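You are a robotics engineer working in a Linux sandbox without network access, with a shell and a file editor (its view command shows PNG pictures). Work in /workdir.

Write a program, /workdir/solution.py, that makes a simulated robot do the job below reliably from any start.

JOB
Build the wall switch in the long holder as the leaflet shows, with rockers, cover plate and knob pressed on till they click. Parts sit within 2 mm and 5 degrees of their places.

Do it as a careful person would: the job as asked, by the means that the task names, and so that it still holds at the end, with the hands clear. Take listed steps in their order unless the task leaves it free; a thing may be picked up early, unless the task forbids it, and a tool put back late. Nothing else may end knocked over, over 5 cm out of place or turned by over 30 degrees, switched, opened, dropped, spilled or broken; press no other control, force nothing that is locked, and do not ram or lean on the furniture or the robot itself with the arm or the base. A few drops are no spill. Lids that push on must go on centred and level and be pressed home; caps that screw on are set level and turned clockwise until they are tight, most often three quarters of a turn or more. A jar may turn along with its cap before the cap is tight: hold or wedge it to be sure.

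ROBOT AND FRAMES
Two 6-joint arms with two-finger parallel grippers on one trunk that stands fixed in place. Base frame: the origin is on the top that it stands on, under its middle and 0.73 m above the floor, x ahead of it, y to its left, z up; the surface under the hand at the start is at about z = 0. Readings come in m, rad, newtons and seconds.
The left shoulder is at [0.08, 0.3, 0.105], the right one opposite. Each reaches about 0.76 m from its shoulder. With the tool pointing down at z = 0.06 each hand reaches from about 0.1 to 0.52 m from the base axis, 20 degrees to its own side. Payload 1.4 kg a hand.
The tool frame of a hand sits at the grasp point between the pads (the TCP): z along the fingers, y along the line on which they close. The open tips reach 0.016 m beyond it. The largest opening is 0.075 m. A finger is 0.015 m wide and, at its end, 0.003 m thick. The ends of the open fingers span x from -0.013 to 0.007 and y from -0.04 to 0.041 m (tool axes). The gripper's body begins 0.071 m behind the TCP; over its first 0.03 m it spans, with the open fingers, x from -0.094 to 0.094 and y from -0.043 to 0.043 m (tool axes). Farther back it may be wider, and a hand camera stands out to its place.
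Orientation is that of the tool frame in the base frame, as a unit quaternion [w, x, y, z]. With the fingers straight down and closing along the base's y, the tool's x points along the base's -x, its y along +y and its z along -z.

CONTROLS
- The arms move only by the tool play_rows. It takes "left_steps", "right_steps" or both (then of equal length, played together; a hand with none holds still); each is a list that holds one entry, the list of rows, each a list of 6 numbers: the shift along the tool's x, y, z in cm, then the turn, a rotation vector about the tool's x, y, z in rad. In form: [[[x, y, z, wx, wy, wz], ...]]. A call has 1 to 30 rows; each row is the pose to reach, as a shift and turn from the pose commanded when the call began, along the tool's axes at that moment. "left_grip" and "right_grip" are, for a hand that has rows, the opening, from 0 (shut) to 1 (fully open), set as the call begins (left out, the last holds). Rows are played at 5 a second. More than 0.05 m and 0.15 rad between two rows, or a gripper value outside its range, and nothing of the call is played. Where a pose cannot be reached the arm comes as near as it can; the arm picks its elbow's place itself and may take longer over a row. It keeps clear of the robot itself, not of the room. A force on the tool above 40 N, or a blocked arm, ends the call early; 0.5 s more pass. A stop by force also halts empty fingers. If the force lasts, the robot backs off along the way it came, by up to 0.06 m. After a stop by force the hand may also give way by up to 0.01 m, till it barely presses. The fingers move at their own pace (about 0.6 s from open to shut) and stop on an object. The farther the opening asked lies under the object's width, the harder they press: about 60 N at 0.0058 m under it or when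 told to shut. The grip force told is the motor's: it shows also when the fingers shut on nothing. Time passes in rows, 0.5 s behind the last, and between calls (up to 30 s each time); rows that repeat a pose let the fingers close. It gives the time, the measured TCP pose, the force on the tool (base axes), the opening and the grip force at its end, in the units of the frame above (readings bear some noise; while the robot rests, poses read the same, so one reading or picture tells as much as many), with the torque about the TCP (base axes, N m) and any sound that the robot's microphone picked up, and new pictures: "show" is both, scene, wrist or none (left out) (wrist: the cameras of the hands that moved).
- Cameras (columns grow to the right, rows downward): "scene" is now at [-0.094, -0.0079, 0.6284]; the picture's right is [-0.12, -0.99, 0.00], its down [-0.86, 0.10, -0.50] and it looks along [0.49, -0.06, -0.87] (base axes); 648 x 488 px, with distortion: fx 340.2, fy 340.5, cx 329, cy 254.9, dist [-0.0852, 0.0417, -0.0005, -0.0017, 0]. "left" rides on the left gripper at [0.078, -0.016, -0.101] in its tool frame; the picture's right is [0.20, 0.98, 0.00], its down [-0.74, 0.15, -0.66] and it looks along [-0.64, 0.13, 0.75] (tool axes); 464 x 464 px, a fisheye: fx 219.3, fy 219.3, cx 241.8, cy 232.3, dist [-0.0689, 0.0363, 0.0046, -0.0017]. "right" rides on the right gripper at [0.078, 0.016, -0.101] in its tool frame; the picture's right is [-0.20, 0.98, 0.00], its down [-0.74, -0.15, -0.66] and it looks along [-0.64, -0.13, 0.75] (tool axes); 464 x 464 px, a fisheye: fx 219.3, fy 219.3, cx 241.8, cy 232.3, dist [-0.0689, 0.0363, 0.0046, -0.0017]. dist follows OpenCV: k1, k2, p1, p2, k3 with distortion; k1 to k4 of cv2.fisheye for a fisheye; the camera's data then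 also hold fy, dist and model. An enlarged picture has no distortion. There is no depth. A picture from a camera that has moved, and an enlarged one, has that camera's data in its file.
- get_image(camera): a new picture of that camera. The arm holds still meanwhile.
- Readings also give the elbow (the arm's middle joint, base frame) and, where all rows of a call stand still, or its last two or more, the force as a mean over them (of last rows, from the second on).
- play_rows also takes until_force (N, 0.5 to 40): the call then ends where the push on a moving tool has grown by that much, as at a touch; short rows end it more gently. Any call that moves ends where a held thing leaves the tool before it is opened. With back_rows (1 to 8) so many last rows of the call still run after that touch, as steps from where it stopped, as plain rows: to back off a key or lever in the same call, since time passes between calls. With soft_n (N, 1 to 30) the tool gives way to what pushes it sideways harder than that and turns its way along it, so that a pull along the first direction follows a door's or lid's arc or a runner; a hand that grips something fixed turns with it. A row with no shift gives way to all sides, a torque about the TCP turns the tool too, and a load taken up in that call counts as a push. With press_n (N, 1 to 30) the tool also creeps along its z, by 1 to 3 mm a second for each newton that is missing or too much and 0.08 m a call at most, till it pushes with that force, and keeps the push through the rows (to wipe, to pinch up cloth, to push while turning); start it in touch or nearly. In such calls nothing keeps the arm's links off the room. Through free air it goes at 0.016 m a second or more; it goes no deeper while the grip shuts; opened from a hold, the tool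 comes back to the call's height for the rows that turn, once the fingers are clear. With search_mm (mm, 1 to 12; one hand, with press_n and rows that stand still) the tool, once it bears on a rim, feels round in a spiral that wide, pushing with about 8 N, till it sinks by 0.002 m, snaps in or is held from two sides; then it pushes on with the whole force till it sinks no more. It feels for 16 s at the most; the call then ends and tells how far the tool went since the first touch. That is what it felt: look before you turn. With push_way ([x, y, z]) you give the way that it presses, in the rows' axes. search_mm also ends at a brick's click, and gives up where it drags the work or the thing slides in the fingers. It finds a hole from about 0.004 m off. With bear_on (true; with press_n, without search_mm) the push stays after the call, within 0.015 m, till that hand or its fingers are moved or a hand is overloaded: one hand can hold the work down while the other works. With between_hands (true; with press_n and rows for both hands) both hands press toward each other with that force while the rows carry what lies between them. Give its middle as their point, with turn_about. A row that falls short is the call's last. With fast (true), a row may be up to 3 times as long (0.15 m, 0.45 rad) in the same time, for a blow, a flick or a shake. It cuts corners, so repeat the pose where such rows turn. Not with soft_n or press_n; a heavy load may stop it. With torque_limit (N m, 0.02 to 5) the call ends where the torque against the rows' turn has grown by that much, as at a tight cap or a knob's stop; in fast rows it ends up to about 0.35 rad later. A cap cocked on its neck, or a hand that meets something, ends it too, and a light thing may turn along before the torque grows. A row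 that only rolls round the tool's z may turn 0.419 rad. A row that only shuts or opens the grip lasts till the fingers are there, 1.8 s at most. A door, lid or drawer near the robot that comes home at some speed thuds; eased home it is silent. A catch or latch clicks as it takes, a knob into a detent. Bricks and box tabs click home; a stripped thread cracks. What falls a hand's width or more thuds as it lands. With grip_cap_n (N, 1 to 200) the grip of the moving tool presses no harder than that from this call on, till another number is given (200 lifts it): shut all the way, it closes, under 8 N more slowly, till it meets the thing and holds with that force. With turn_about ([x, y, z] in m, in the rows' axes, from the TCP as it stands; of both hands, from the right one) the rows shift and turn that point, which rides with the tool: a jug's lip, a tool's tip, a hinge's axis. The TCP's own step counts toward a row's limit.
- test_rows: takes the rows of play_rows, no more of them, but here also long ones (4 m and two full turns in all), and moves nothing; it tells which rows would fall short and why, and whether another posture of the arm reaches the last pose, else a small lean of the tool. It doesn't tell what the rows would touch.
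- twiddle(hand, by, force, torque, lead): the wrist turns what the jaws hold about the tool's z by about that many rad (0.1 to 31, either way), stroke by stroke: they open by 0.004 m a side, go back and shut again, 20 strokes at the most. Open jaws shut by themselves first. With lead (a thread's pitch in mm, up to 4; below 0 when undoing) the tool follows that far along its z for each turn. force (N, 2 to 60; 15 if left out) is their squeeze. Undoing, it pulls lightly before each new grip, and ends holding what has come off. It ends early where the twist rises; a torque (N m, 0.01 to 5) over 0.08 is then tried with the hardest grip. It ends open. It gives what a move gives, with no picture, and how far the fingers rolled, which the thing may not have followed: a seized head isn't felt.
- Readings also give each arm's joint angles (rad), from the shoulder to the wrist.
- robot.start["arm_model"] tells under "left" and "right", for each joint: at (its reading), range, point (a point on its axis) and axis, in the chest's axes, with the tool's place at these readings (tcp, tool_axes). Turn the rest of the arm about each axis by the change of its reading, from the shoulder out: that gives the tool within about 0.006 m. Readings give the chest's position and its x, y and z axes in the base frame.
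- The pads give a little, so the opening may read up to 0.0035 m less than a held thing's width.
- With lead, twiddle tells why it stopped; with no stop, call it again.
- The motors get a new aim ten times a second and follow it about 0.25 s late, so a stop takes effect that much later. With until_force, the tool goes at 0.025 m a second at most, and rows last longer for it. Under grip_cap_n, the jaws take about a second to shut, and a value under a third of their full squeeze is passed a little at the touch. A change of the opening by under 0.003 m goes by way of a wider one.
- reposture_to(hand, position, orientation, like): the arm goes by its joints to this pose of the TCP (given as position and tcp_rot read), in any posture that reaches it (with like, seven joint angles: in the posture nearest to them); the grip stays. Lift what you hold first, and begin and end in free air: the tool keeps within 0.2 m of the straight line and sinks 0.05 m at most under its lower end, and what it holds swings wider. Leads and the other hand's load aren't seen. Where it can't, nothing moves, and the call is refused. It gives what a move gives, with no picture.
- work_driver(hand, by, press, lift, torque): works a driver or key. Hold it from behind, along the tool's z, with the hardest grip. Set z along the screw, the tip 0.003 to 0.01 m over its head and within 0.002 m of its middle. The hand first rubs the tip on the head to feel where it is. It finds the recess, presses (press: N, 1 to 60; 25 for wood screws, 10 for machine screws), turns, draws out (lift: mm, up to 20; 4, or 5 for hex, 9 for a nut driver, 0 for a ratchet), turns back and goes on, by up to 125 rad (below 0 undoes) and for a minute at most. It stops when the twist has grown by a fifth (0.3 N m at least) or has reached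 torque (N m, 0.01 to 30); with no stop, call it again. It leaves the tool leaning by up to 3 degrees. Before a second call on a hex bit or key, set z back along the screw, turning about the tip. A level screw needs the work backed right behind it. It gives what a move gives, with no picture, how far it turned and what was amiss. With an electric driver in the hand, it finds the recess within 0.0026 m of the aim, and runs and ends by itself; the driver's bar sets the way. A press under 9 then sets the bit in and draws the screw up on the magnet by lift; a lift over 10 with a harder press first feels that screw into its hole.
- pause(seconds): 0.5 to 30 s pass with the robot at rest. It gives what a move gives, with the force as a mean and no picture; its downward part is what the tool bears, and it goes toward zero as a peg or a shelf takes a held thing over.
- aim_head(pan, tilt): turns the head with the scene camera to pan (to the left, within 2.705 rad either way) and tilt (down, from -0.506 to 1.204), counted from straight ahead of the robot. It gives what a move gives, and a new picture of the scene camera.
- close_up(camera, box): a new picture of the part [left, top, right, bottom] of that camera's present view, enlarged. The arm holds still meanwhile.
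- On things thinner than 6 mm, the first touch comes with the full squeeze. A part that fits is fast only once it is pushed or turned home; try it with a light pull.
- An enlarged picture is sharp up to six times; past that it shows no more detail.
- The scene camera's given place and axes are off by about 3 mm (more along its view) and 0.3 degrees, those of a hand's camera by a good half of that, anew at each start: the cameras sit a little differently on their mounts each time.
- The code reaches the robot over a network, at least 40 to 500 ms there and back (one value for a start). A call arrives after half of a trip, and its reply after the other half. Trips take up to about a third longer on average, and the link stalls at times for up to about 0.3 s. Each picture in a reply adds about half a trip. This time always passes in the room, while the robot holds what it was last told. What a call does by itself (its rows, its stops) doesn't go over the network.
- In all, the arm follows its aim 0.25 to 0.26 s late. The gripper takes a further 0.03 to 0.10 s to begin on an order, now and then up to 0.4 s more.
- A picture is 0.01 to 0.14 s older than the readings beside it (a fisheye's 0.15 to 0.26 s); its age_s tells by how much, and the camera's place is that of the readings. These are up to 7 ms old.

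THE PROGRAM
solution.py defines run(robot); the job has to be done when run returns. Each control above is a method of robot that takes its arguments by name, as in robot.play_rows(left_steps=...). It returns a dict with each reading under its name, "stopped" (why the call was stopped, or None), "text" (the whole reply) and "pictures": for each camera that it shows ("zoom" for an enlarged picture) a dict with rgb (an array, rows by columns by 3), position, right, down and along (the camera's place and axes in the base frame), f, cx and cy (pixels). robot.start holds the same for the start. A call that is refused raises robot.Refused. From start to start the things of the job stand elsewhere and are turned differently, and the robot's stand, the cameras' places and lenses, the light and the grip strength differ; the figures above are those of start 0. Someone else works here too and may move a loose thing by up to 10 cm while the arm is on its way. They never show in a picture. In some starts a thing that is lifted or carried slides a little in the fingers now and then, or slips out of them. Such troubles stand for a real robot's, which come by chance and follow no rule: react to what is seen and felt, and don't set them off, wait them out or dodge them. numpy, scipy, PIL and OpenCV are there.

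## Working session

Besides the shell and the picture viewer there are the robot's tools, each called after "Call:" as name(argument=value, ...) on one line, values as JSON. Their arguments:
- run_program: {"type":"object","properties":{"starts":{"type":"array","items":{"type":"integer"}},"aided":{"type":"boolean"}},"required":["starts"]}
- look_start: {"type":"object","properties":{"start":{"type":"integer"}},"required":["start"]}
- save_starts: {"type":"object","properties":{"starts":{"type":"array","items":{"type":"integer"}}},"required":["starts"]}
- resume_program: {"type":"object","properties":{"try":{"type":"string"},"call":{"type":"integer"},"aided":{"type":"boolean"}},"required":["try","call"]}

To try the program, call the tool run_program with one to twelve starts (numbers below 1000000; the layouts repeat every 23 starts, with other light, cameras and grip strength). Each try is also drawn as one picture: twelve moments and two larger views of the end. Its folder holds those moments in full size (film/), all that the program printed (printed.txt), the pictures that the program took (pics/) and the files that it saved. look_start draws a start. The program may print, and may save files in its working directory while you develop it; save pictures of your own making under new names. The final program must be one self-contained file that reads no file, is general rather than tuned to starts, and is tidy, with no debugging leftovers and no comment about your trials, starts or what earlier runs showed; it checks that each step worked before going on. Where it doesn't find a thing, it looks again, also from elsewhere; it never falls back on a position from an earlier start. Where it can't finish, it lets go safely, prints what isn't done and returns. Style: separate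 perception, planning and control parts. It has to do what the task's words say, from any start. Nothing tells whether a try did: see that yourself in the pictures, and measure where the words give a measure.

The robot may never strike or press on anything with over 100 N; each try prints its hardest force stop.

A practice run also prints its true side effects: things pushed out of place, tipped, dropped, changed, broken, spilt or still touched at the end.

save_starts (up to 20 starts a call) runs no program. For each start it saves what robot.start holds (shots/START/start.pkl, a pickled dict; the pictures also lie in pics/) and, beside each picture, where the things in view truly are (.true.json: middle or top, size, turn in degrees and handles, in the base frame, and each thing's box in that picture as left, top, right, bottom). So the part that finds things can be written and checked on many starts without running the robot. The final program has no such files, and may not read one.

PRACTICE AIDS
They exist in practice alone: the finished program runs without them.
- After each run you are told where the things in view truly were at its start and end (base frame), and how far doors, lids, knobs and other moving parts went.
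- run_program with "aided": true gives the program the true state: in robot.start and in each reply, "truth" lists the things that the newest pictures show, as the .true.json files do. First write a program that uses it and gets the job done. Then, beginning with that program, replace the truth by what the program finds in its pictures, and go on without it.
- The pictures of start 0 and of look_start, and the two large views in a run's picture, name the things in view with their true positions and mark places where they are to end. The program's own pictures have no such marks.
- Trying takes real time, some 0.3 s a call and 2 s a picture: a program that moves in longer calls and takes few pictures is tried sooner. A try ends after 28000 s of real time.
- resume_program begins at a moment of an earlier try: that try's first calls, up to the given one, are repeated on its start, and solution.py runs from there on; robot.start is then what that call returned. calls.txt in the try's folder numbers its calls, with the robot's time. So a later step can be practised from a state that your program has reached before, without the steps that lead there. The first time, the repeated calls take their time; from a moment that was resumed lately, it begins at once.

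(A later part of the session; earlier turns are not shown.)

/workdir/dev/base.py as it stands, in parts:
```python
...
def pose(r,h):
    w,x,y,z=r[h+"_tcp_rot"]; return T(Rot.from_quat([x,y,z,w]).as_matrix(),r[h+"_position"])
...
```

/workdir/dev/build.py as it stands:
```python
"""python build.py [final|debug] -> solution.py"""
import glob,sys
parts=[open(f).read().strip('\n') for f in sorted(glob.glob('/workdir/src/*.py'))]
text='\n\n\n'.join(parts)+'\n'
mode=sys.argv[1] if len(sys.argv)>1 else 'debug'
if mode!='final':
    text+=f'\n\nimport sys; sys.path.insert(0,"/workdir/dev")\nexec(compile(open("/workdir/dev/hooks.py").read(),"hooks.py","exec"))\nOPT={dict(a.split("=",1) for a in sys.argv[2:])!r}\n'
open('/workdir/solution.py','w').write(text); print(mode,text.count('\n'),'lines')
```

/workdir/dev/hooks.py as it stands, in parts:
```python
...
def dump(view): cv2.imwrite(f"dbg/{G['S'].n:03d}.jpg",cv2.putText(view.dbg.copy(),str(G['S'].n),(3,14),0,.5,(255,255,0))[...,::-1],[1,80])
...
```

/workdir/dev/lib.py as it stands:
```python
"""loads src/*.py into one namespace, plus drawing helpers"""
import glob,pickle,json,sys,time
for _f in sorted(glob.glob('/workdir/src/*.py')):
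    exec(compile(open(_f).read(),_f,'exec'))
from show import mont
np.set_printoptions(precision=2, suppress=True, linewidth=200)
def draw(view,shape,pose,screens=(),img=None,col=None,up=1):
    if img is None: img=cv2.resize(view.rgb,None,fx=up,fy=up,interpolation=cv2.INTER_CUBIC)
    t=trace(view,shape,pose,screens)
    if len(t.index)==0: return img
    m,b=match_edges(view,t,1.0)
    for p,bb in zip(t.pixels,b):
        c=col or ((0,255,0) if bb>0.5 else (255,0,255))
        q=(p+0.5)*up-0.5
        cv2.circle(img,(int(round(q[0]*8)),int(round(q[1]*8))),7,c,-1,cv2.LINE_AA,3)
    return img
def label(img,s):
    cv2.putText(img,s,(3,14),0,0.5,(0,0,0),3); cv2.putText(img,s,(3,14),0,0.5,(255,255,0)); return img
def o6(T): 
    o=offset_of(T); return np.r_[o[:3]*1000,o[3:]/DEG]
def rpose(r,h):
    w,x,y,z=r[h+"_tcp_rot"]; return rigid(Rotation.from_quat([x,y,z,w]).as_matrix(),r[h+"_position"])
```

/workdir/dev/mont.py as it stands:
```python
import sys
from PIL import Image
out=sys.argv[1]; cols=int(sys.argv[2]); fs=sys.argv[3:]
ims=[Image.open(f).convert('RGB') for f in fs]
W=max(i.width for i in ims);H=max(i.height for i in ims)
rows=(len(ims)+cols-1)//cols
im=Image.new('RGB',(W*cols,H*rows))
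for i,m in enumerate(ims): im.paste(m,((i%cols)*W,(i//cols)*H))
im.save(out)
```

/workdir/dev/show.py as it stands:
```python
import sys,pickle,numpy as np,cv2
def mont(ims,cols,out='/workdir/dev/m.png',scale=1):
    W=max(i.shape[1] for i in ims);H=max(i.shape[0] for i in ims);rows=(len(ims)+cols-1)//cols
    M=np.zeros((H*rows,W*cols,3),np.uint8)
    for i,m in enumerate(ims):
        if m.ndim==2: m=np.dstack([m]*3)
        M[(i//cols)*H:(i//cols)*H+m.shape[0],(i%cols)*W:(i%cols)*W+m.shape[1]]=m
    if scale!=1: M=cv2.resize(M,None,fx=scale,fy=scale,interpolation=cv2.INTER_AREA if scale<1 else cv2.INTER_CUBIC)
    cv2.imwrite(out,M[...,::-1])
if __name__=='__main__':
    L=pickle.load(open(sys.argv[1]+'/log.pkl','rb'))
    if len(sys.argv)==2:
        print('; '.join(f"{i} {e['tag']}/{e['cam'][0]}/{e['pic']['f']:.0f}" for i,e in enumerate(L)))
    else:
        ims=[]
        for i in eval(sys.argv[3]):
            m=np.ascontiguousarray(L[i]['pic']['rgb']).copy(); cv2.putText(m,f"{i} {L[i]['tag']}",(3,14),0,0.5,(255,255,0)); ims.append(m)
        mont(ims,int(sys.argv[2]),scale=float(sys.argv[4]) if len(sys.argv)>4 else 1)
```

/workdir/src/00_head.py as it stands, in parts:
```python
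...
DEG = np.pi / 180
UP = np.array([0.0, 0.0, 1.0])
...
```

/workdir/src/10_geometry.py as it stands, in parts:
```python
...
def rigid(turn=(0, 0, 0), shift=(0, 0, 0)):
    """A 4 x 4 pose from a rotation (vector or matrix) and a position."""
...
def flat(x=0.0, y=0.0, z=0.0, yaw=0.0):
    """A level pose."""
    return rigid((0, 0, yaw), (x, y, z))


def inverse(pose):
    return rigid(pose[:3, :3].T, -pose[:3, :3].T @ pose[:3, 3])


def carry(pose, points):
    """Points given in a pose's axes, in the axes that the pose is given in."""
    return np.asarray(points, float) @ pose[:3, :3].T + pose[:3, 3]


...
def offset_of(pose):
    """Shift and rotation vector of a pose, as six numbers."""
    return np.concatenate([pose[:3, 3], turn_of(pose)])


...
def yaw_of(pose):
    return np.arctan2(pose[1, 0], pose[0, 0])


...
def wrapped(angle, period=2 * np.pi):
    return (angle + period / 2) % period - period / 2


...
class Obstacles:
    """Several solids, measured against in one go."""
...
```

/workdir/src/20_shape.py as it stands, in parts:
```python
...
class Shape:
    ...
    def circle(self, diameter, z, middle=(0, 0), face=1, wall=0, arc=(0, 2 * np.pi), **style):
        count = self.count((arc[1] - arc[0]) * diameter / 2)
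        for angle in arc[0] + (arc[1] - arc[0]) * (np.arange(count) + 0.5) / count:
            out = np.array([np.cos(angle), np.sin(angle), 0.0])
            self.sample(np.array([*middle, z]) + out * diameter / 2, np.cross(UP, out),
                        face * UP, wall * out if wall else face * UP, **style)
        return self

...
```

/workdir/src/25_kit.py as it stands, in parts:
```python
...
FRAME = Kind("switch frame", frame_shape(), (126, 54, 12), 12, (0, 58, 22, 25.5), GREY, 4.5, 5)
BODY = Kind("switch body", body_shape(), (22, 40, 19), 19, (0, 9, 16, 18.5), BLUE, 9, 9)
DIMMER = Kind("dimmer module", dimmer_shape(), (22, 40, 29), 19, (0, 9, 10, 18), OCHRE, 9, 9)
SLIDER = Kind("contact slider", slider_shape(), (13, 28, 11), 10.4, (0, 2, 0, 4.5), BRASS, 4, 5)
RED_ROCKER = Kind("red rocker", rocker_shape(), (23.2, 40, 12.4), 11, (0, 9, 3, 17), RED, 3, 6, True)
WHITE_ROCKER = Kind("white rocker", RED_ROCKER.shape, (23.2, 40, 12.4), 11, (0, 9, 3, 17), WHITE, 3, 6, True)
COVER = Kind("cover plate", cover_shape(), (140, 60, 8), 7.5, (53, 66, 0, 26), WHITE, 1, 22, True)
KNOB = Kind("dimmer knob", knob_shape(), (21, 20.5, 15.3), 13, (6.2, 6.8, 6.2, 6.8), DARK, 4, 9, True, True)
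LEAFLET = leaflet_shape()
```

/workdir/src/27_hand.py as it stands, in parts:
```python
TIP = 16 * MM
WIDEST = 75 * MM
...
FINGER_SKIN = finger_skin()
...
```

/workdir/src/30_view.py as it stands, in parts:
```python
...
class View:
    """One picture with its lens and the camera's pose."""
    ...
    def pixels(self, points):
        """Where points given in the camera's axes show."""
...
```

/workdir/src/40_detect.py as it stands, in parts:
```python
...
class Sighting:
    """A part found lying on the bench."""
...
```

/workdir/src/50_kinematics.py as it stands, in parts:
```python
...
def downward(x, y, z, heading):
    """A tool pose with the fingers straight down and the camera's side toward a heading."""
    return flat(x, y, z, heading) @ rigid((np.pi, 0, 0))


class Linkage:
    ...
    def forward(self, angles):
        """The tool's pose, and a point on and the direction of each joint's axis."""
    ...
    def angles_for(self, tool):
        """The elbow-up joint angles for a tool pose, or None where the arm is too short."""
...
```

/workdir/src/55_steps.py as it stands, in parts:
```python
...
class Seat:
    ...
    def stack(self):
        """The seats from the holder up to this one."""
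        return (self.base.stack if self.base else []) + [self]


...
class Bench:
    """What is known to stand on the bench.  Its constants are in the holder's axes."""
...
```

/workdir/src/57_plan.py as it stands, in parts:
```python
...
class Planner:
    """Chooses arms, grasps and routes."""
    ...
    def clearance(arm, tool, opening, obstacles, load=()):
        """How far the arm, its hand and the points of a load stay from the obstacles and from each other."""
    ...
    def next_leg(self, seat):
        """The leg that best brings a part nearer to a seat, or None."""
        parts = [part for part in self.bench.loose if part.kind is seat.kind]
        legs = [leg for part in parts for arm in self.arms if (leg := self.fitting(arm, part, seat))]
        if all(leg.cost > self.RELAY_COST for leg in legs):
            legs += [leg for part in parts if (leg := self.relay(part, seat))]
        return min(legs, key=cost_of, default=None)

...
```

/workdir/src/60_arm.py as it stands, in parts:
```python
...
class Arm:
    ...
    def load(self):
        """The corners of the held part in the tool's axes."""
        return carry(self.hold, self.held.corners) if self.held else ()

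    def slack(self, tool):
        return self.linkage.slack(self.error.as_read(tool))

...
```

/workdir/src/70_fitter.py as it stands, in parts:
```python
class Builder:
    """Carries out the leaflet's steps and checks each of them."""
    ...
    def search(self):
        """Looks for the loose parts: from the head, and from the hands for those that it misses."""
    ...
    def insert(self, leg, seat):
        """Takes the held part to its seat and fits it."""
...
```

```bash
cd /workdir && ls runs/012_start0/dbg | tr '\n' ' ' && python dev/mont.py dev/m.png 3 runs/012_start0/dbg/{006,010,092,095,097,098}.jpg && sed -n 88,100p runs/012_start0/calls.log | cut -c1-330
```

```text
002.jpg 004.jpg 005.jpg 006.jpg 007.jpg 008.jpg 009.jpg 010.jpg 013.jpg 014.jpg 015.jpg 016.jpg 017.jpg 018.jpg 019.jpg 020.jpg 021.jpg 022.jpg 023.jpg 024.jpg 025.jpg 026.jpg 027.jpg 030.jpg 032.jpg 034.jpg 036.jpg 038.jpg 042.jpg 044.jpg 046.jpg 048.jpg 051.jpg 053.jpg 055.jpg 059.jpg 061.jpg 063.jpg 065.jpg 067.jpg 070.jpg 072.jpg 074.jpg 078.jpg 080.jpg 082.jpg 084.jpg 087.jpg 092.jpg 095.jpg 097.jpg 098.jpg 101.jpg 103.jpg 104.jpg 107.jpg 109.jpg 110.jpg 113.jpg 115.jpg 116.jpg 118.jpg 120.jpg 121.jpg 88 150.3 play_rows {'left_steps': '30x[48.07, -10.96, -6.41, 0.02, -0.03, -2.31]'} ([0.2099, 0.4926, 0.1419], [-0.7, -1.4, -1.5], 0.0514, [-0.885, 0.068, 0.0, 1.689, 1.395, 1.566, -0.154]) []
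89 153.3 play_rows {'left_steps': '11x[7.94, 8.04, -1.12, 0.0, -0.01, -0.66]'} ([0.0969, 0.4992, 0.1515], [0.3, 1.4, 1.3], 0.0514, [-1.393, -0.096, 0.0, 1.812, 1.424, 1.566, -0.002]) []
90 160.1 play_rows {'right_steps': '30x[44.78, 30.23, 4.32, 0.0, 0.0, -2.26]', 'right_grip': 1.0} ([0.3156, -0.0053, 0.11], [-2.4, -3.3, -2.2], 0.0752, [0.855, 0.67, 0.0, 0.99, 1.478, 1.567, -0.005]) []
91 161.1 play_rows {'right_steps': '1x[0.0, 0.0, 0.0, -0.0, -0.0, 0.0]', 'right_grip': 1.0} ([0.3156, -0.0052, 0.11], [-2.2, -2.9, -1.1], 0.0752, [0.855, 0.67, 0.0, 0.99, 1.478, 1.567, -0.005]) []
92 161.1 close_up {'camera': 'right', 'box': [128, 68, 356, 286]}  []
93 167.1 play_rows {'right_steps': '22x[30.82, -3.73, 5.33, 0.08, -0.1, 0.93]', 'right_grip': 0.75} ([0.1409, -0.2618, 0.0631], [-0.3, 1.6, 1.5], 0.0561, [0.393, -0.688, 0.0, 2.506, 1.223, 1.66, 0.449]) ["right hand out of reach, approached as far as the arm can: row 21 (row 21: the arm would meet the robot's body; short by 0.00
94 171.6 play_rows {'right_steps': '12x[-0.09, -0.05, 0.87, -0.02, 0.01, 0.01]', 'right_grip': 0.75} ([0.1432, -0.2643, 0.0531], [0.6, 0.8, 1.0], 0.0561, [0.339, -0.691, 0.0, 2.546, 1.175, 1.639, 0.405]) []
95 171.6 close_up {'camera': 'right', 'box': [190, 133, 298, 236]}  []
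96 174.3 play_rows {'right_steps': '7x[-0.87, -0.12, -6.56, -0.0, -0.0, 0.0]', 'right_grip': 1.0} ([0.1437, -0.2631, 0.118], [-1.3, -0.6, -0.7], 0.0751, [0.347, -0.656, 0.0, 2.276, 1.419, 1.641, 0.412]) []
97 174.3 close_up {'camera': 'right', 'box': [101, 19, 365, 249]}  []
98 174.3 close_up {'camera': 'right', 'box': [193, 11, 435, 228]}  []
99 179.7 play_rows {'right_steps': '12x[1.02, 0.25, 6.25, -0.0, -0.0, -0.01]', 'right_grip': 0.75} ([0.1412, -0.2613, 0.06], [-0.1, 0.7, 1.2], 0.0562, [0.386, -0.688, 0.0, 2.519, 1.208, 1.649, 0.433]) ["right hand out of reach, approached as far as the arm can: row 10 (row 10: the arm would meet the robot's body; short by 0.003 
100 184.5 play_rows {'right_steps': '13x[0.05, -0.02, 0.53, -0.01, 0.0, 0.01]', 'right_grip': 0.75} ([0.142, -0.262, 0.0571], [-0.7, 2.0, -0.6], 0.0562, [0.375, -0.688, 0.0, 2.529, 1.194, 1.649, 0.431]) []
```

View /workdir/dev/m.png

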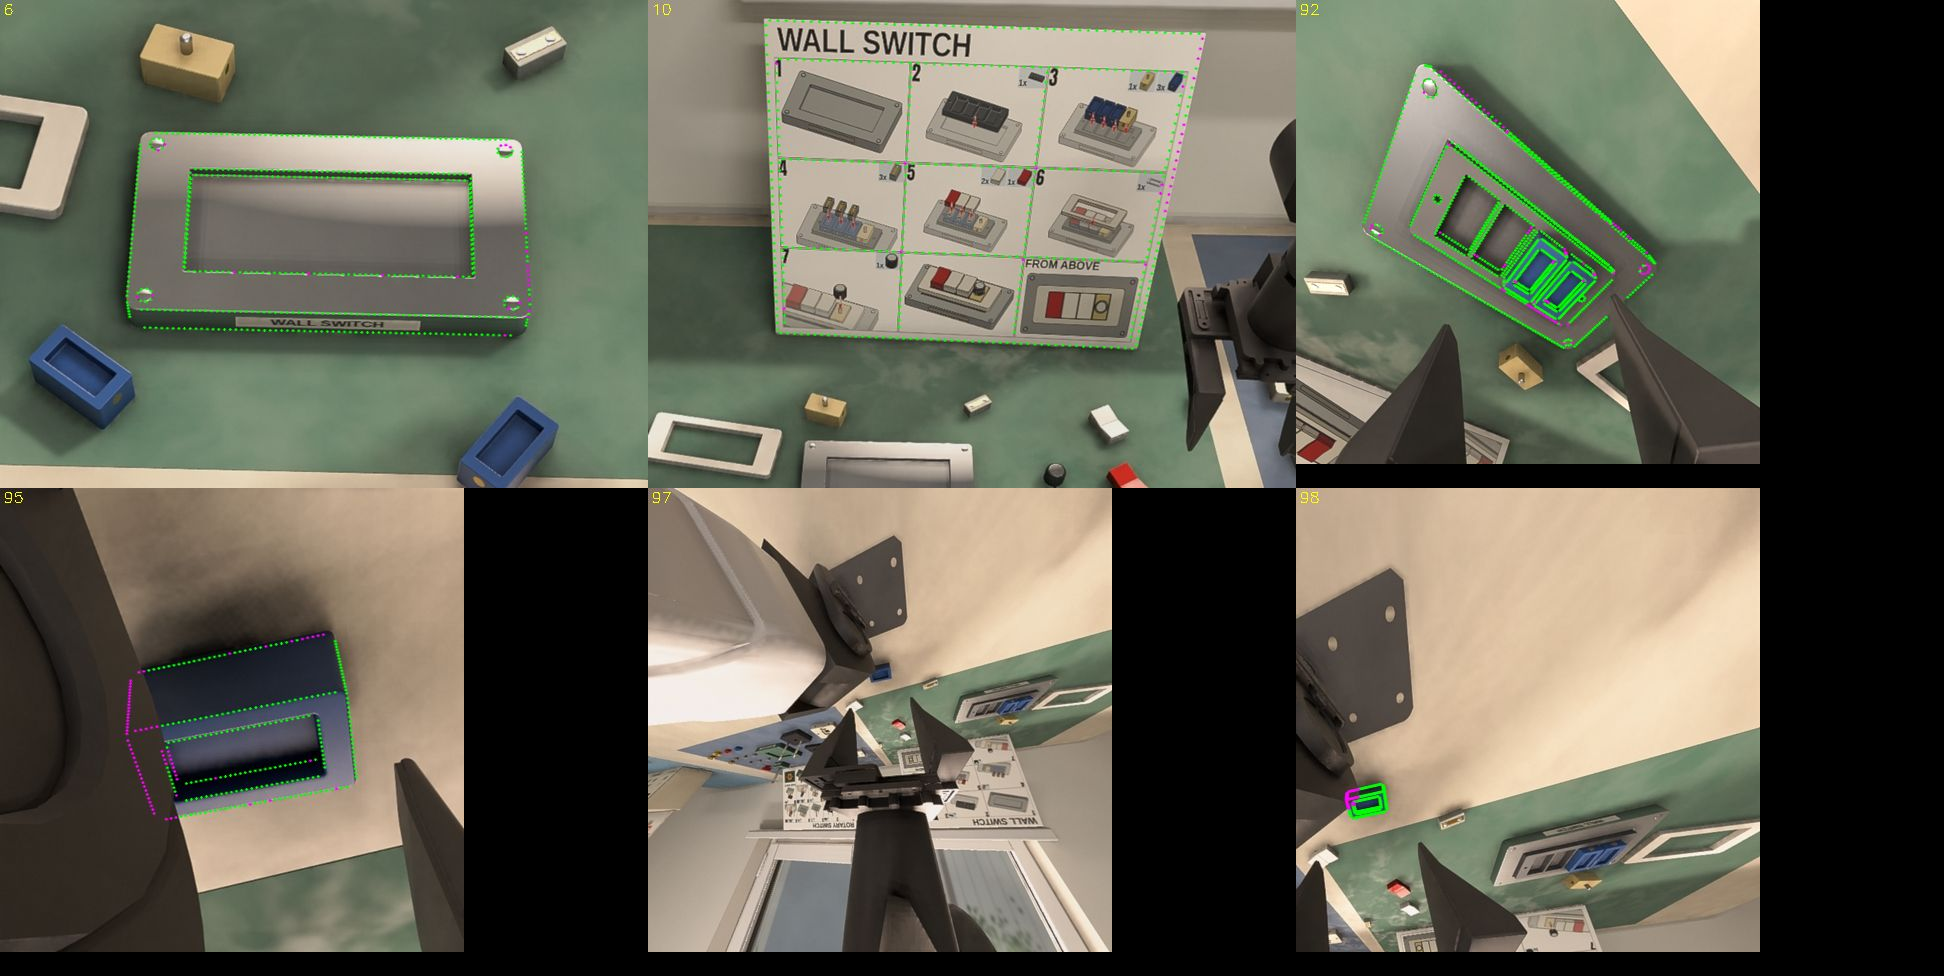

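View /workdir/runs/012_start0/film.png

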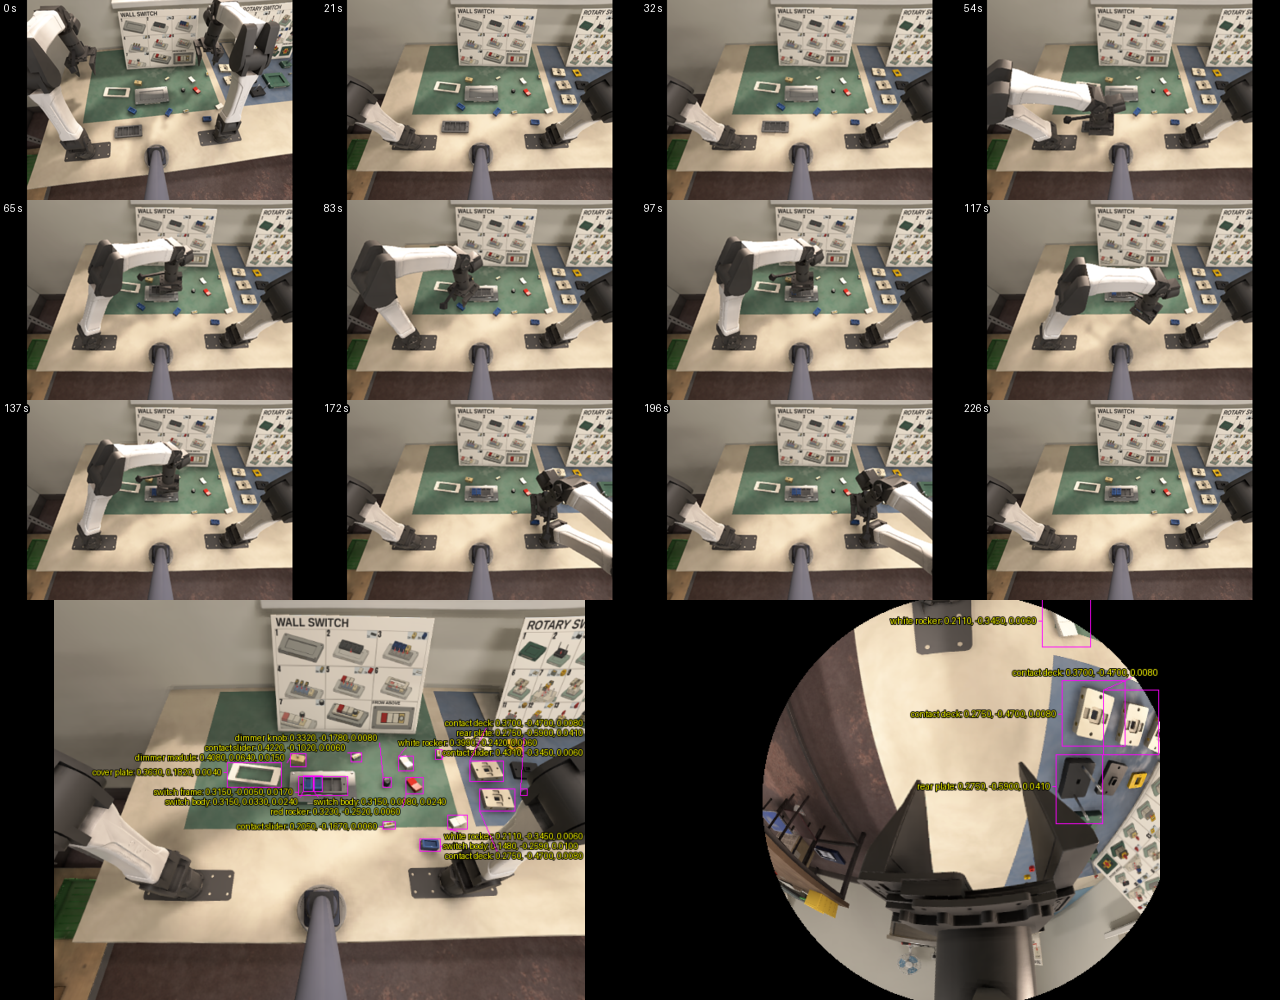

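```bash
cd /workdir && ls shots | tr '\n' ' '; cat > dev/plan_all.py <<'E'
import sys; sys.path.insert(0,'/workdir/dev')
exec(open('/workdir/dev/lib.py').read())
L=pickle.load(open('/workdir/dev/layouts.pkl','rb'))
KINDS={k.name:k for k in (FRAME,BODY,DIMMER,SLIDER,RED_ROCKER,WHITE_ROCKER,COVER,KNOB)}
class R: pass
def setup(s):
    r=R(); r.start=pickle.load(open(f'/workdir/shots/{s}/start.pkl','rb'))
    b=Builder(r); l=L[s]
    b.bench=Bench(l['holder'],l['leaf']); b.planner=Planner(b.bench,b.arms)
    b.bench.loose=[Sighting(KINDS[n],p,1.0) for n,p in l['parts']]
    return b
def legtext(l): return 'NONE' if l is None else f"{l.arm.side[0]} {l.part.kind.name[-6:]}@{l.part.pose[0,3]*1000:.0f},{l.part.pose[1,3]*1000:.0f} t{yaw_of(l.grasp)/DEG:.0f} ln{np.arcsin(-l.grasp[2,0])/DEG:.0f} o{l.opening*1000:.0f} c{l.cost:.1f}"+(f" RELAY{o6(l.spot)[[0,1,5]].round()}" if l.spot is not None else '')
if __name__=='__main__':
  for s in map(int,sys.argv[1:]) if len(sys.argv)>1 else range(23):
    b=setup(s); out=[]; t=time.time()
    for seat in b.bench.empty:
        for k in range(3):
            leg=b.planner.next_leg(seat)
            if leg is None or leg.cost>1.2: out.append(legtext(leg)+(' '+seat.kind.name if leg is None else ''))
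            if leg is None: break
            if leg.spot is None: b.bench.loose.remove(leg.part); break
            leg.part.pose=leg.spot
        seat.pose=seat.place
    print(s,'%.0fs'%(time.time()-t),' | '.join(out),flush=True)
E
python - <<'E'
import pickle
d=pickle.load(open('/workdir/dev/layouts.pkl','rb')); print(d[0]['parts'][0]); print([ (s,len(d[s]['parts'])) for s in d])
E
```

```text
0 1 10 11 12 13 14 15 16 17 18 19 2 20 21 22 3 4 5 6 7 8 9 ('switch frame', array([[-0.01745241,  0.9998477 ,  0.        ,  0.132     ],
       [-0.9998477 , -0.01745241, -0.        ,  0.119     ],
       [-0.        ,  0.        ,  1.        ,  0.        ],
       [ 0.        ,  0.        ,  0.        ,  1.        ]]))
[(0, 13), (1, 13), (2, 13), (3, 13), (4, 13), (5, 13), (6, 13), (7, 13), (8, 13), (9, 13), (10, 13), (11, 13), (12, 13), (13, 13), (14, 13), (15, 13), (16, 13), (17, 13), (18, 13), (19, 13), (20, 13), (21, 12), (22, 13)]
```

```bash
cd /workdir && python - <<'E'
import sys; sys.path.insert(0,'dev')
exec(open('dev/lib.py').read())
L=pickle.load(open('dev/layouts.pkl','rb'))
L[15]['holder']=flat(0.314,0.193,0,-90*DEG); L[15]['leaf']=L[15]['holder']@flat(0.06,0.18)
for s in L: print(s,o6(L[s]['holder'])[[0,1,5]].round(),o6(inverse(L[s]['holder'])@L[s]['leaf'])[[0,1,5]].round(),end='; ')
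pickle.dump(L,open('dev/layouts.pkl','wb'))
E
(OMP_NUM_THREADS=1 python dev/plan_all.py $(seq 0 11) > /tmp/a.txt &  OMP_NUM_THREADS=1 python dev/plan_all.py $(seq 12 22) > /tmp/b.txt; wait); echo; cat /tmp/a.txt /tmp/b.txt
```

```text
0 [320.  -3. -90.] [ 74. 208.  -2.]; 1 [313.  90. -90.] [ 16. 191.   6.]; 2 [ 302. -133.  -45.] [125. 187.  -5.]; 3 [312.  -4. -90.] [ 59. 178.   3.]; 4 [319.  49. -90.] [ 28. 186.   3.]; 5 [316. 191. -90.] [ 92. 204.  -1.]; 6 [306.  97. -90.] [ 67. 172.   3.]; 7 [316.   1. -90.] [ 75. 208.   2.]; 8 [ 322. -109.  -90.] [ 44. 196.   2.]; 9 [319. 142. -90.] [123. 203.  -1.]; 10 [ 318. -106.  -90.] [105. 208.   2.]; 11 [ 318. -104.  -90.] [ 70. 197.  -3.]; 12 [ 228. -132.  -45.] [ 72. 184.   6.]; 13 [309.  96. -90.] [ 28. 141.  -3.]; 14 [309.  -7. -90.] [ 79. 194.   2.]; 15 [314. 193. -90.] [ 60. 180.   0.]; 16 [309. 190. -90.] [ 53. 173.   0.]; 17 [319. 143. -90.] [ 35. 186.   3.]; 18 [314.  -1. -90.] [ 26. 183.   1.]; 19 [317. 199. -90.] [ 59. 208.   5.]; 20 [315.  97. -90.] [ 85. 187.   2.]; 21 [314. -99. -90.] [ 26. 156.   5.]; 22 [314. 150. -90.] [115. 178.   2.]; 
0 3s r h body@148,-259 t180 ln8 o56 c5.1
1 5s l  frame@176,229 t180 ln-0 o70 c4.5 | l rocker@450,8 t-0 ln16 o56 c1.6 | r rocker@198,-199 t90 ln-0 o39 c3.5 RELAY[220.   0. 180.]
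2 5s r module@544,-181 t-90 ln22 o38 c6.1 RELAY[260.  20.   0.] | r slider@400,-37 t-0 ln16 o44 c1.6 | r slider@487,-134 t-0 ln16 o44 c1.6 | r rocker@614,-282 t90 ln32 o39 c8.3 RELAY[280.  20.  60.]
3 2s 
4 1s l slider@348,-103 t180 ln16 o44 c1.6
5 4s r module@432,-145 t180 ln22 o56 c3.0 | l slider@153,270 t-90 ln-12 o29 c4.5 RELAY[220.   0.  90.] | r rocker@369,-195 t0 ln-0 o56 c3.5 RELAY[220.   0. 180.]
6 2s r h body@344,-118 t-0 ln16 o56 c1.6 | l rocker@418,206 t-0 ln16 o56 c1.6
7 1s l h body@235,-22 t0 ln-0 o49 c1.5 | r r knob@85,7 t-30 ln8 o37 c1.9
8 2s r rocker@482,-280 t180 ln22 o56 c2.6
9 2s l h body@171,-173 t180 ln16 o56 c1.6 | l slider@393,-82 t180 ln22 o44 c2.6 | r slider@432,-246 t180 ln22 o44 c2.6
10 3s r module@72,-441 t90 ln-0 o38 c3.5 RELAY[220.   0. 180.] | NONE white rocker | l  plate@231,187 t180 ln16 o75 c1.6
11 2s r h body@462,-178 t180 ln16 o56 c1.6 | l  plate@427,105 t-0 ln16 o75 c1.6
12 5s r h body@605,-208 t180 ln32 o49 c11.1 RELAY[300. -40. 120.] | r module@144,-254 t90 ln-12 o38 c4.5 RELAY[300. -60.  60.] | r slider@128,-72 t180 ln-0 o37 c2.1
13 2s r slider@301,-176 t180 ln8 o44 c1.2 | r rocker@319,-270 t180 ln22 o56 c2.6 | r rocker@213,-246 t180 ln16 o56 c1.6
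14 2s r rocker@440,-82 t180 ln16 o56 c1.6
15 3s l  frame@187,405 t180 ln-12 o70 c4.5 RELAY[ 140.   20. -120.] | r module@452,-105 t180 ln22 o56 c3.1 | l r knob@289,-119 t90 ln8 o37 c1.5
16 3s r h body@380,-181 t0 ln-0 o56 c3.5 RELAY[220.   0. 180.] | l rocker@270,-186 t-0 ln22 o56 c3.1
17 2s l h body@302,-154 t180 ln22 o56 c2.6 | r h body@432,-152 t180 ln22 o56 c2.6 | r slider@409,-207 t180 ln22 o44 c2.6 | l rocker@431,-39 t180 ln16 o56 c1.6 | r r knob@356,-119 t-0 ln16 o37 c1.6
18 2s 
19 4s r h body@567,-103 t-0 ln32 o56 c8.9 RELAY[220.   0. 180.] | l module@111,39 t180 ln16 o56 c1.6 | r slider@327,-177 t0 ln-0 o44 c3.5 RELAY[220.   0. 180.]
20 3s r h body@200,-166 t-0 ln16 o56 c1.6 | r slider@353,-219 t-0 ln8 o44 c1.5 | r rocker@149,-211 t90 ln-0 o39 c3.5 RELAY[240. -20.  60.]
21 3s NONE contact slider | r rocker@160,-217 t90 ln-0 o39 c3.5 RELAY[220.   0. 180.] | l  plate@374,183 t-0 ln16 o75 c1.6
22 3s NONE switch body | l slider@347,-86 t-0 ln16 o44 c1.6 | r rocker@292,-201 t0 ln-0 o56 c3.5 RELAY[240.   0. 180.] | l rocker@445,17 t-0 ln16 o56 c1.6
```

```bash
cd /workdir && cat > dev/t8.py <<'E'
import sys; sys.argv=sys.argv[:1]; __name__='x'
exec(open('/workdir/dev/plan_all.py').read().replace("if __name__=='__main__':","if 0:").replace("exec(open('/workdir/dev/lib.py').read())","__name__='__main__'; exec(open('/workdir/dev/lib.py').read())"))
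for s in range(23):
    for n,p in L[s]['parts']:
        d=[np.hypot(p[0,3]-0.06,p[1,3]-y) for y in (0.3,-0.3)]
        lp=carry(inverse(L[s]['leaf']),p[:3,3])
        if min(d)<0.15 or min(d)>0.48 or (abs(lp[0])<0.24 and lp[1]>-0.05) or np.hypot(p[0,3],p[1,3])<0.13: print(s,n,o6(p)[[0,1,5]].round(),'feet',np.round(d,3)*1000,'leaf',(lp[:2]*1000).round(),'yaw/leaf',round(wrapped(yaw_of(p)-yaw_of(L[s]['leaf']),np.pi)/DEG))
b=setup(0); print(b.arms[0].linkage.limits, b.arms[0].linkage.lengths,b.arms[0].linkage.shoulder,b.arms[0].linkage.wrist_in_tool)
E
python dev/t8.py
```

```text
0 switch body [ 148. -259.   -5.] feet [566.  97.] leaf [ 195. -373.] yaw/leaf 87
1 switch frame [176. 229. -11.] feet [136. 542.] leaf [-190. -309.] yaw/leaf 73
1 white rocker [ 450.    8. -178.] feet [487. 497.] leaf [ 60. -61.] yaw/leaf 86
2 contact slider [ 169. -280.  -74.] feet [590. 111.] leaf [ -82. -393.] yaw/leaf -24
2 dimmer module [ 544. -181.  -81.] feet [682. 498.] leaf [ 84. -43.] yaw/leaf -31
2 white rocker [ 614. -282.   84.] feet [804. 554.] leaf [206. -54.] yaw/leaf -46
2 dimmer knob [ 156. -224.   21.] feet [533. 122.] leaf [-133. -367.] yaw/leaf 71
3 switch frame [164. 203.  -4.] feet [142. 514.] leaf [-280. -313.] yaw/leaf 83
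3 switch body [ 160. -223.  173.] feet [532. 126.] leaf [ 145. -337.] yaw/leaf 80
4 switch frame [140. 178. -17.] feet [146. 485.] leaf [-177. -356.] yaw/leaf 70
4 switch body [  36. -170.  -76.] feet [471. 132.] leaf [ 165. -479.] yaw/leaf 11
5 contact slider [153. 270. -55.] feet [ 98. 578.] leaf [-163. -371.] yaw/leaf 37
6 switch body [  66.  -98. -158.] feet [398. 202.] leaf [ 104. -419.] yaw/leaf -71
6 white rocker [418. 206. 170.] feet [370. 620.] leaf [-179.  -50.] yaw/leaf 77
7 dimmer knob [  85.    7. -178.] feet [294. 308.] leaf [ -97. -436.] yaw/leaf 90
8 white rocker [ 482. -280.   44.] feet [717. 422.] leaf [126. -42.] yaw/leaf -48
9 switch body [ 95. -58.  16.] feet [360. 245.] leaf [  81. -428.] yaw/leaf -74
10 contact slider [ 105. -163. -155.] feet [465. 144.] leaf [ -58. -419.] yaw/leaf -66
10 dimmer module [  72. -441.  113.] feet [741. 142.] leaf [ 219. -459.] yaw/leaf 22
10 white rocker [ 550. -419. -170.] feet [870. 504.] leaf [208.  20.] yaw/leaf -81
11 switch body [ 97. -71. -19.] feet [373. 232.] leaf [ -82. -423.] yaw/leaf 74
11 white rocker [ 109. -159.   41.] feet [462. 149.] leaf [   5. -406.] yaw/leaf -46
11 white rocker [ 183. -256.  -67.] feet [569. 131.] leaf [  98. -327.] yaw/leaf 26
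12 switch frame [   9. -191.   23.] feet [494. 120.] leaf [-227. -357.] yaw/leaf 61
12 switch body [ 605. -208.   55.] feet [745. 553.] leaf [251.   0.] yaw/leaf -87
12 dimmer module [ 144. -254.   65.] feet [560.  96.] leaf [ -82. -322.] yaw/leaf -77
13 dimmer knob [414. 111. 103.] feet [401. 542.] leaf [-40. -38.] yaw/leaf 16
15 contact slider [198. 318.  93.] feet [139. 633.] leaf [-185. -296.] yaw/leaf 3
15 dimmer module [ 452. -105.  113.] feet [564. 438.] leaf [238. -42.] yaw/leaf 23
16 switch body [ 142.  220. -111.] feet [115. 526.] leaf [ -84. -340.] yaw/leaf -21
16 switch body [ 98. -34.  53.] feet [336. 269.] leaf [ 170. -385.] yaw/leaf -37
18 switch body [ 207. -315.   35.] feet [632. 148.] leaf [ 281. -296.] yaw/leaf -56
18 contact slider [113. -36. 142.] feet [340. 269.] leaf [  -0. -384.] yaw/leaf 51
19 contact slider [104. -13. 111.] feet [316. 290.] leaf [ 116. -432.] yaw/leaf 16
19 switch body [ 567. -103. -123.] feet [648. 544.] leaf [245.  22.] yaw/leaf -38
19 dimmer module [ 111.   39. -124.] feet [266. 343.] leaf [  65. -421.] yaw/leaf -39
19 red rocker [ 206.  291. -100.] feet [146. 609.] leaf [-178. -304.] yaw/leaf -15
20 red rocker [ 149. -211.   16.] feet [519. 126.] leaf [ 211. -359.] yaw/leaf -76
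20 white rocker [118.  -9.  65.] feet [314. 297.] leaf [   8. -384.] yaw/leaf -27
21 white rocker [ 160. -217. -138.] feet [527. 130.] leaf [  66. -316.] yaw/leaf -53
22 switch body [107.  55. -71.] feet [249. 358.] leaf [ -31. -385.] yaw/leaf 17
22 switch body [ 527.  -75. -104.] feet [599. 518.] leaf [110.  31.] yaw/leaf -16
22 white rocker [445.  17. 170.] feet [478. 499.] leaf [ 16. -48.] yaw/leaf 78
[[-2.58  3.02]
 [-1.54  2.06]
 [ 0.03  3.05]
 [-1.54  1.54]
 [ 0.03  3.11]
 [-2.06  2.06]] [0.26 0.25 0.07] [0.02 0.1 ] [-0.04 -0.   -0.17]
```

```bash
cd /workdir && cat > dev/t9.py <<'E'
import sys; sys.path.insert(0,'/workdir/dev')
exec(open('/workdir/dev/lib.py').read())
L=pickle.load(open('/workdir/dev/layouts.pkl','rb'))
ims=[]
for s,pt in ((10,(0.55,-0.419)),(22,(0.527,-0.075)),(19,(0.567,-0.103)),(12,(0.605,-0.208))):
    st=pickle.load(open(f'shots/{s}/start.pkl','rb')); v=View(st['pictures']['scene'])
    im=draw(v,LEAFLET,inverse(v.pose)@L[s]['leaf'],up=3)
    c=(v.pixels(carry(inverse(v.pose),(*pt,0.005)))*3).astype(int)
    cv2.circle(im,tuple(c.tolist()),25,(255,0,0),1)
    x0=max(0,c[0]-450); y0=max(0,c[1]-300)
    ims.append(label(im[y0:y0+420,x0:x0+700].copy(),str(s)))
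cv2.imwrite('dev/m.png',np.vstack([np.hstack(ims[:2]),np.hstack(ims[2:])])[...,::-1])
E
python dev/t9.py
```

```text
(no output)
```

View /workdir/dev/m.png

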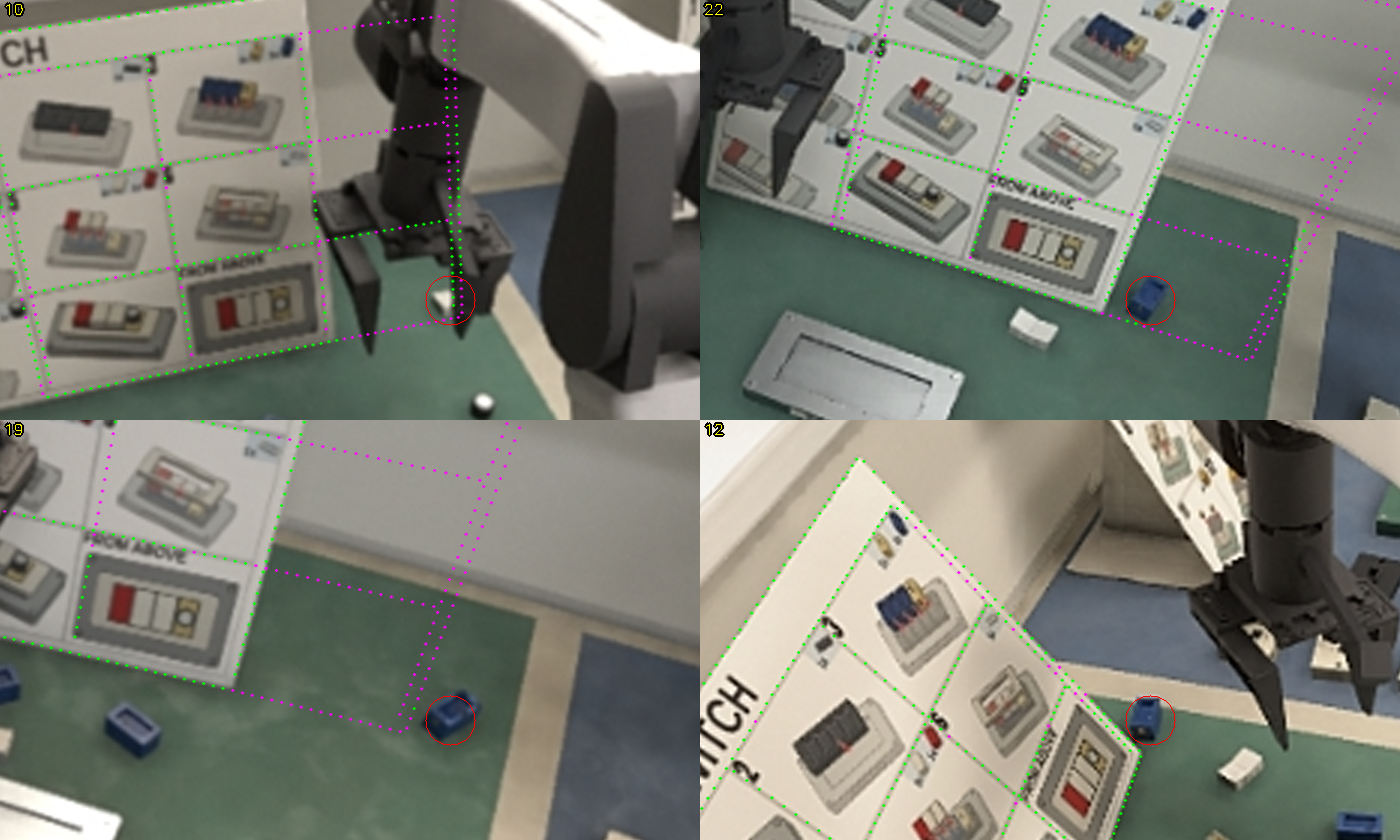

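```bash
cd /workdir && cat > dev/p_self.py <<'E'
def _run(robot):
    b=Builder(robot); arm=b.arms[1]; rng=np.random.default_rng(1); out=[]
    for k in range(110):
        roll0=rng.uniform(-1.9,1.9); bear=rng.uniform(-0.6,1.6); P=[]
        while len(P)<28:
            r=rng.uniform(0.075,0.17); z=rng.uniform(0.003,0.09); roll=roll0+rng.uniform(-.15,.15); lean=rng.uniform(-25,25)*DEG; be=bear+rng.uniform(-.1,.1)
            T=downward(*(arm.linkage.foot[:2]+r*np.array([np.cos(be),np.sin(be)])),z,be+np.pi+roll)@rigid((0,-lean,0))@rigid(shift=(0,0,-TIP))
            if arm.linkage.slack(T)>0.02: P.append(T)
        rows=[(offset_of(inverse(arm.command)@T)*(100,100,100,1,1,1)).tolist() for T in P]
        try: r=robot.test_rows(right_steps=[rows])
        except robot.Refused as e: print('refused',str(e)[:100]); continue
        out.append((P,r['text'],r.get('right hand would fall short')))
    pickle.dump(out,open('self.pkl','wb')); print(out[0][1][:900])
E
python dev/build.py debug patch=/workdir/dev/p_self.py
```

```text
debug 1795 lines
```

Call:
run_program(starts=[0], aided=true)

```text
start 0: the program ran to its end; ended at 31 s after 110 calls; force stops 0; side effects: none; picture: runs/013_start0/film.png
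truly, at the start (base frame, m): switch frame middle [0.132, 0.119, 0.006], turned -91.0 degrees; switch body middle [0.206, -0.08, 0.01], turned -129.0 degrees; contact slider middle [0.205, -0.167, 0.006], turned 99.0 degrees; switch body middle [0.237, 0.099, 0.01], turned 144.0 degrees; contact slider middle [0.431, -0.345, 0.006], turned 171.0 degrees; switch body middle [0.148, -0.259, 0.01], turned -5.0 degrees; contact slider middle [0.422, -0.102, 0.006], turned -59.0 degrees; dimmer module middle [0.408, 0.064, 0.015], turned 163.0 degrees; red rocker middle [0.323, -0.252, 0.006], turned 119.0 degrees; white rocker middle [0.399, -0.242, 0.006], turned 116.0 degrees; white rocker middle [0.211, -0.345, 0.006], turned 20.0 degrees; cover plate middle [0.363, 0.182, 0.004], turned 81.0 degrees; dimmer knob middle [0.332, -0.178, 0.008], turned 77.0 degrees; contact deck middle [0.37, -0.47, 0.008], turned -85.0 degrees; contact deck middle [0.465, -0.47, 0.008], turned -96.0 degrees; contact deck middle [0.275, -0.47, 0.008], turned -93.0 degrees
truly, at the end (base frame, m): switch frame middle [0.132, 0.119, 0.006], turned -91.0 degrees; switch body middle [0.206, -0.08, 0.01], turned -129.0 degrees; contact slider middle [0.205, -0.167, 0.006], turned 99.0 degrees; switch body middle [0.237, 0.099, 0.01], turned 144.0 degrees; contact slider middle [0.431, -0.345, 0.006], turned 171.0 degrees; switch body middle [0.148, -0.259, 0.01], turned -5.0 degrees; contact slider middle [0.422, -0.102, 0.006], turned -59.0 degrees; dimmer module middle [0.408, 0.064, 0.015], turned 163.0 degrees; red rocker middle [0.323, -0.252, 0.006], turned 119.0 degrees; white rocker middle [0.399, -0.242, 0.006], turned 116.0 degrees; white rocker middle [0.211, -0.345,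 0.006], turned 20.0 degrees; cover plate middle [0.363, 0.182, 0.004], turned 81.0 degrees; dimmer knob middle [0.332, -0.178, 0.008], turned 77.0 degrees; contact deck middle [0.37, -0.47, 0.008], turned -85.0 degrees; contact deck middle [0.465, -0.47, 0.008], turned -96.0 degrees; contact deck middle [0.275, -0.47, 0.008], turned -93.0 degrees
refused row 16 goes too far
refused row 14 goes too far
right hand would fall short: row 1, 2, 3, 4, 5, 6, 7, 8, 9, 10, 11, 15, 16, 18, 19, 20, 21, 24, 25, 26, 27 (row 1: the arm would meet the robot's body; short by 0.06 m and 0.262 rad; no clear posture reaches the last pose from here; it does with the tool turned by [0.017, 0.244, -0.087] rad about the base axes)
```

```bash
cd /workdir && cat > dev/t10.py <<'E'
import sys; sys.argv=sys.argv[:1]
exec(open('/workdir/dev/plan_all.py').read().replace("if __name__=='__main__':","if 0:"))
D=pickle.load(open('runs/013_start0/self.pkl','rb'))
b=setup(0); arm=b.arms[1]; obs=Obstacles(b.planner.mounts[2:])
X=[];Y=[];F=[]
import collections; why=collections.Counter()
for P,t,k in D:
    m=re.search(r'short: rows? ([\d, ]+)',t); bad=set(map(int,re.findall(r'\d+',m[1]))) if m else set()
    m=re.search(r'\(row \d+: ([^;]*)',t); why[m[1] if m else t[:50]]+=1
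    for i,T in enumerate(P): X.append(T); Y.append(i+1 in bad); F.append(i in bad)
Y=np.array(Y); F=np.array(F); print(why,len(Y),Y.mean())
c=np.array([Planner.clearance(arm,T,WIDEST,obs) for T in X])*1000
for lo in range(-60,40,5):
    k=(c>=lo)&(c<lo+5); print(lo,k.sum(),'fail %.2f'%Y[k].mean() if k.any() else '', 'after ok: %.2f'%Y[k&~F].mean() if (k&~F).any() else '')
pickle.dump((X,Y,F,c),open('/tmp/self.pkl','wb'))
E
python dev/t10.py
```

```text
Counter({"the arm would meet the robot's body": 108}) 3024 0.7060185185185185
-60 15 fail 1.00 after ok: 1.00
-55 24 fail 1.00 after ok: 1.00
-50 36 fail 1.00 after ok: 1.00
-45 31 fail 1.00 after ok: 1.00
-40 36 fail 1.00 after ok: 1.00
-35 89 fail 1.00 after ok: 1.00
-30 164 fail 1.00 after ok: 1.00
-25 174 fail 1.00 after ok: 1.00
-20 179 fail 0.99 after ok: 0.98
-15 206 fail 0.98 after ok: 0.96
-10 233 fail 0.88 after ok: 0.80
-5 196 fail 0.85 after ok: 0.71
0 185 fail 0.75 after ok: 0.49
5 189 fail 0.62 after ok: 0.30
10 187 fail 0.57 after ok: 0.11
15 186 fail 0.47 after ok: 0.03
20 169 fail 0.48 after ok: 0.09
25 169 fail 0.50 after ok: 0.10
30 149 fail 0.46 after ok: 0.08
35 122 fail 0.38 after ok: 0.04
```

```bash
cd /workdir && cat > dev/t11.py <<'E'
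import sys; sys.argv=sys.argv[:1]
exec(open('/workdir/dev/plan_all.py').read().replace("if __name__=='__main__':","if 0:"))
from scipy.optimize import minimize
X,Y,F,c=pickle.load(open('/tmp/self.pkl','rb'))
first=np.arange(len(Y))%28==0
k=(~F&~first)|~Y
b=setup(0); arm=b.arms[1]; X=[x for x,kk in zip(X,k) if kk]; Y=Y[k]; c=c[k]; w=np.where(F[k],0.3,1.0)
A=np.array([arm.linkage.angles_for(T) for T in X])
for lo in np.arange(-2,2,0.5):
    m=(A[:,5]>=lo)&(A[:,5]<lo+.5); print(lo,m.sum(),'ok lowest',np.sort(c[m&~Y])[:4].round(),'fail highest',np.sort(c[m&Y])[-7:].round())
# points of the own arm, in tool axes
Q=[]
for T,a in zip(X,A):
    j=arm.linkage.forward(a)[1]; f=j[0]*(1,1,0)
    Q.append(carry(inverse(T),np.vstack([np.linspace(f,f+.06*UP,3),j[1],np.linspace(j[1],j[2],10)[1:]])))
Q=np.array(Q)*1000; cam=arm.mount[:3,3]*1000
def box(q,lo,hi): 
    d=np.maximum(np.array(lo)-q,q-np.array(hi)); return np.linalg.norm(np.maximum(d,0),axis=-1)+np.minimum(d.max(-1),0)
fing=(FINGER_SKIN+(0,WIDEST/2,0))*1000; fing=np.vstack([fing,fing*(1,-1,1)])
df=np.linalg.norm(Q[:,:,None]-fing,axis=-1).min(-1)
def parts(p):
    R=np.r_[[p[0]]*3,p[1],[p[2]]*9]
    return np.stack([(d-R).min(1) for d in (df,box(Q,(-p[3],-p[4],-p[5]),(p[6],p[4],-66)),np.linalg.norm(Q-cam-p[7:10],axis=-1)-p[10],box(Q,(-44,0,-190),(-44,0,-100))-p[11])])
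p0=np.array([42,42,38,94,55,110,10,6,0,-10,30,38.])
def loss(p):
    pr=0.03+0.97/(1+np.exp(np.clip(parts(p).min(0)/2.0,-30,30))); return -(w*np.where(Y,np.log(pr),np.log(1-pr+1e-9))).sum()+(((p-p0)/10)**2).sum()/2
r=minimize(loss,p0,method='Powell'); print(loss(p0),r.fun,r.x.round()); P=parts(r.x); d=P.min(0); print(np.bincount(P.argmin(0)[np.abs(d)<6]))
for lo in range(-12,20,3):
    m=(d>=lo)&(d<lo+3); print(lo,m.sum(),'%.2f'%Y[m].mean(),end=' | ')
E
python dev/t11.py
```

```text
-2.0 22 ok lowest [ 5.  9. 12. 13.] fail highest [-20. -13. -12. -11. -10.   2.   3.]
-1.5 93 ok lowest [ 8. 11. 12. 12.] fail highest [ 4.  5.  5. 10. 15. 21. 22.]
-1.0 173 ok lowest [-4. -0.  4.  5.] fail highest [ 9. 11. 25. 27. 28. 32. 37.]
-0.5 184 ok lowest [-17. -13. -12. -10.] fail highest [ 7.  9.  9. 11. 12. 23. 25.]
0.0 304 ok lowest [-16. -14. -10. -10.] fail highest [ 6.  7.  7.  9. 10. 11. 41.]
0.5 274 ok lowest [4. 6. 7. 7.] fail highest [ 5.  5.  5.  5.  6. 10. 33.]
1.0 151 ok lowest [4. 5. 6. 7.] fail highest [ 3.  6.  7.  9. 28. 36. 41.]
1.5 66 ok lowest [ 6.  9. 12. 12.] fail highest [ 5.  7. 11. 14. 19. 24. 26.]
321.1392864035722 175.56152477001694 [ 42.  45.  42.  94.  52. 110.   9.  -4.   5. -17.  25.  38.]
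[85 16 68]
-12 27 1.00 | -9 35 1.00 | -6 26 0.85 | -3 42 0.62 | 0 49 0.24 | 3 52 0.06 | 6 53 0.09 | 9 57 0.04 | 12 52 0.06 | 15 51 0.04 | 18 55 0.13 | 
```

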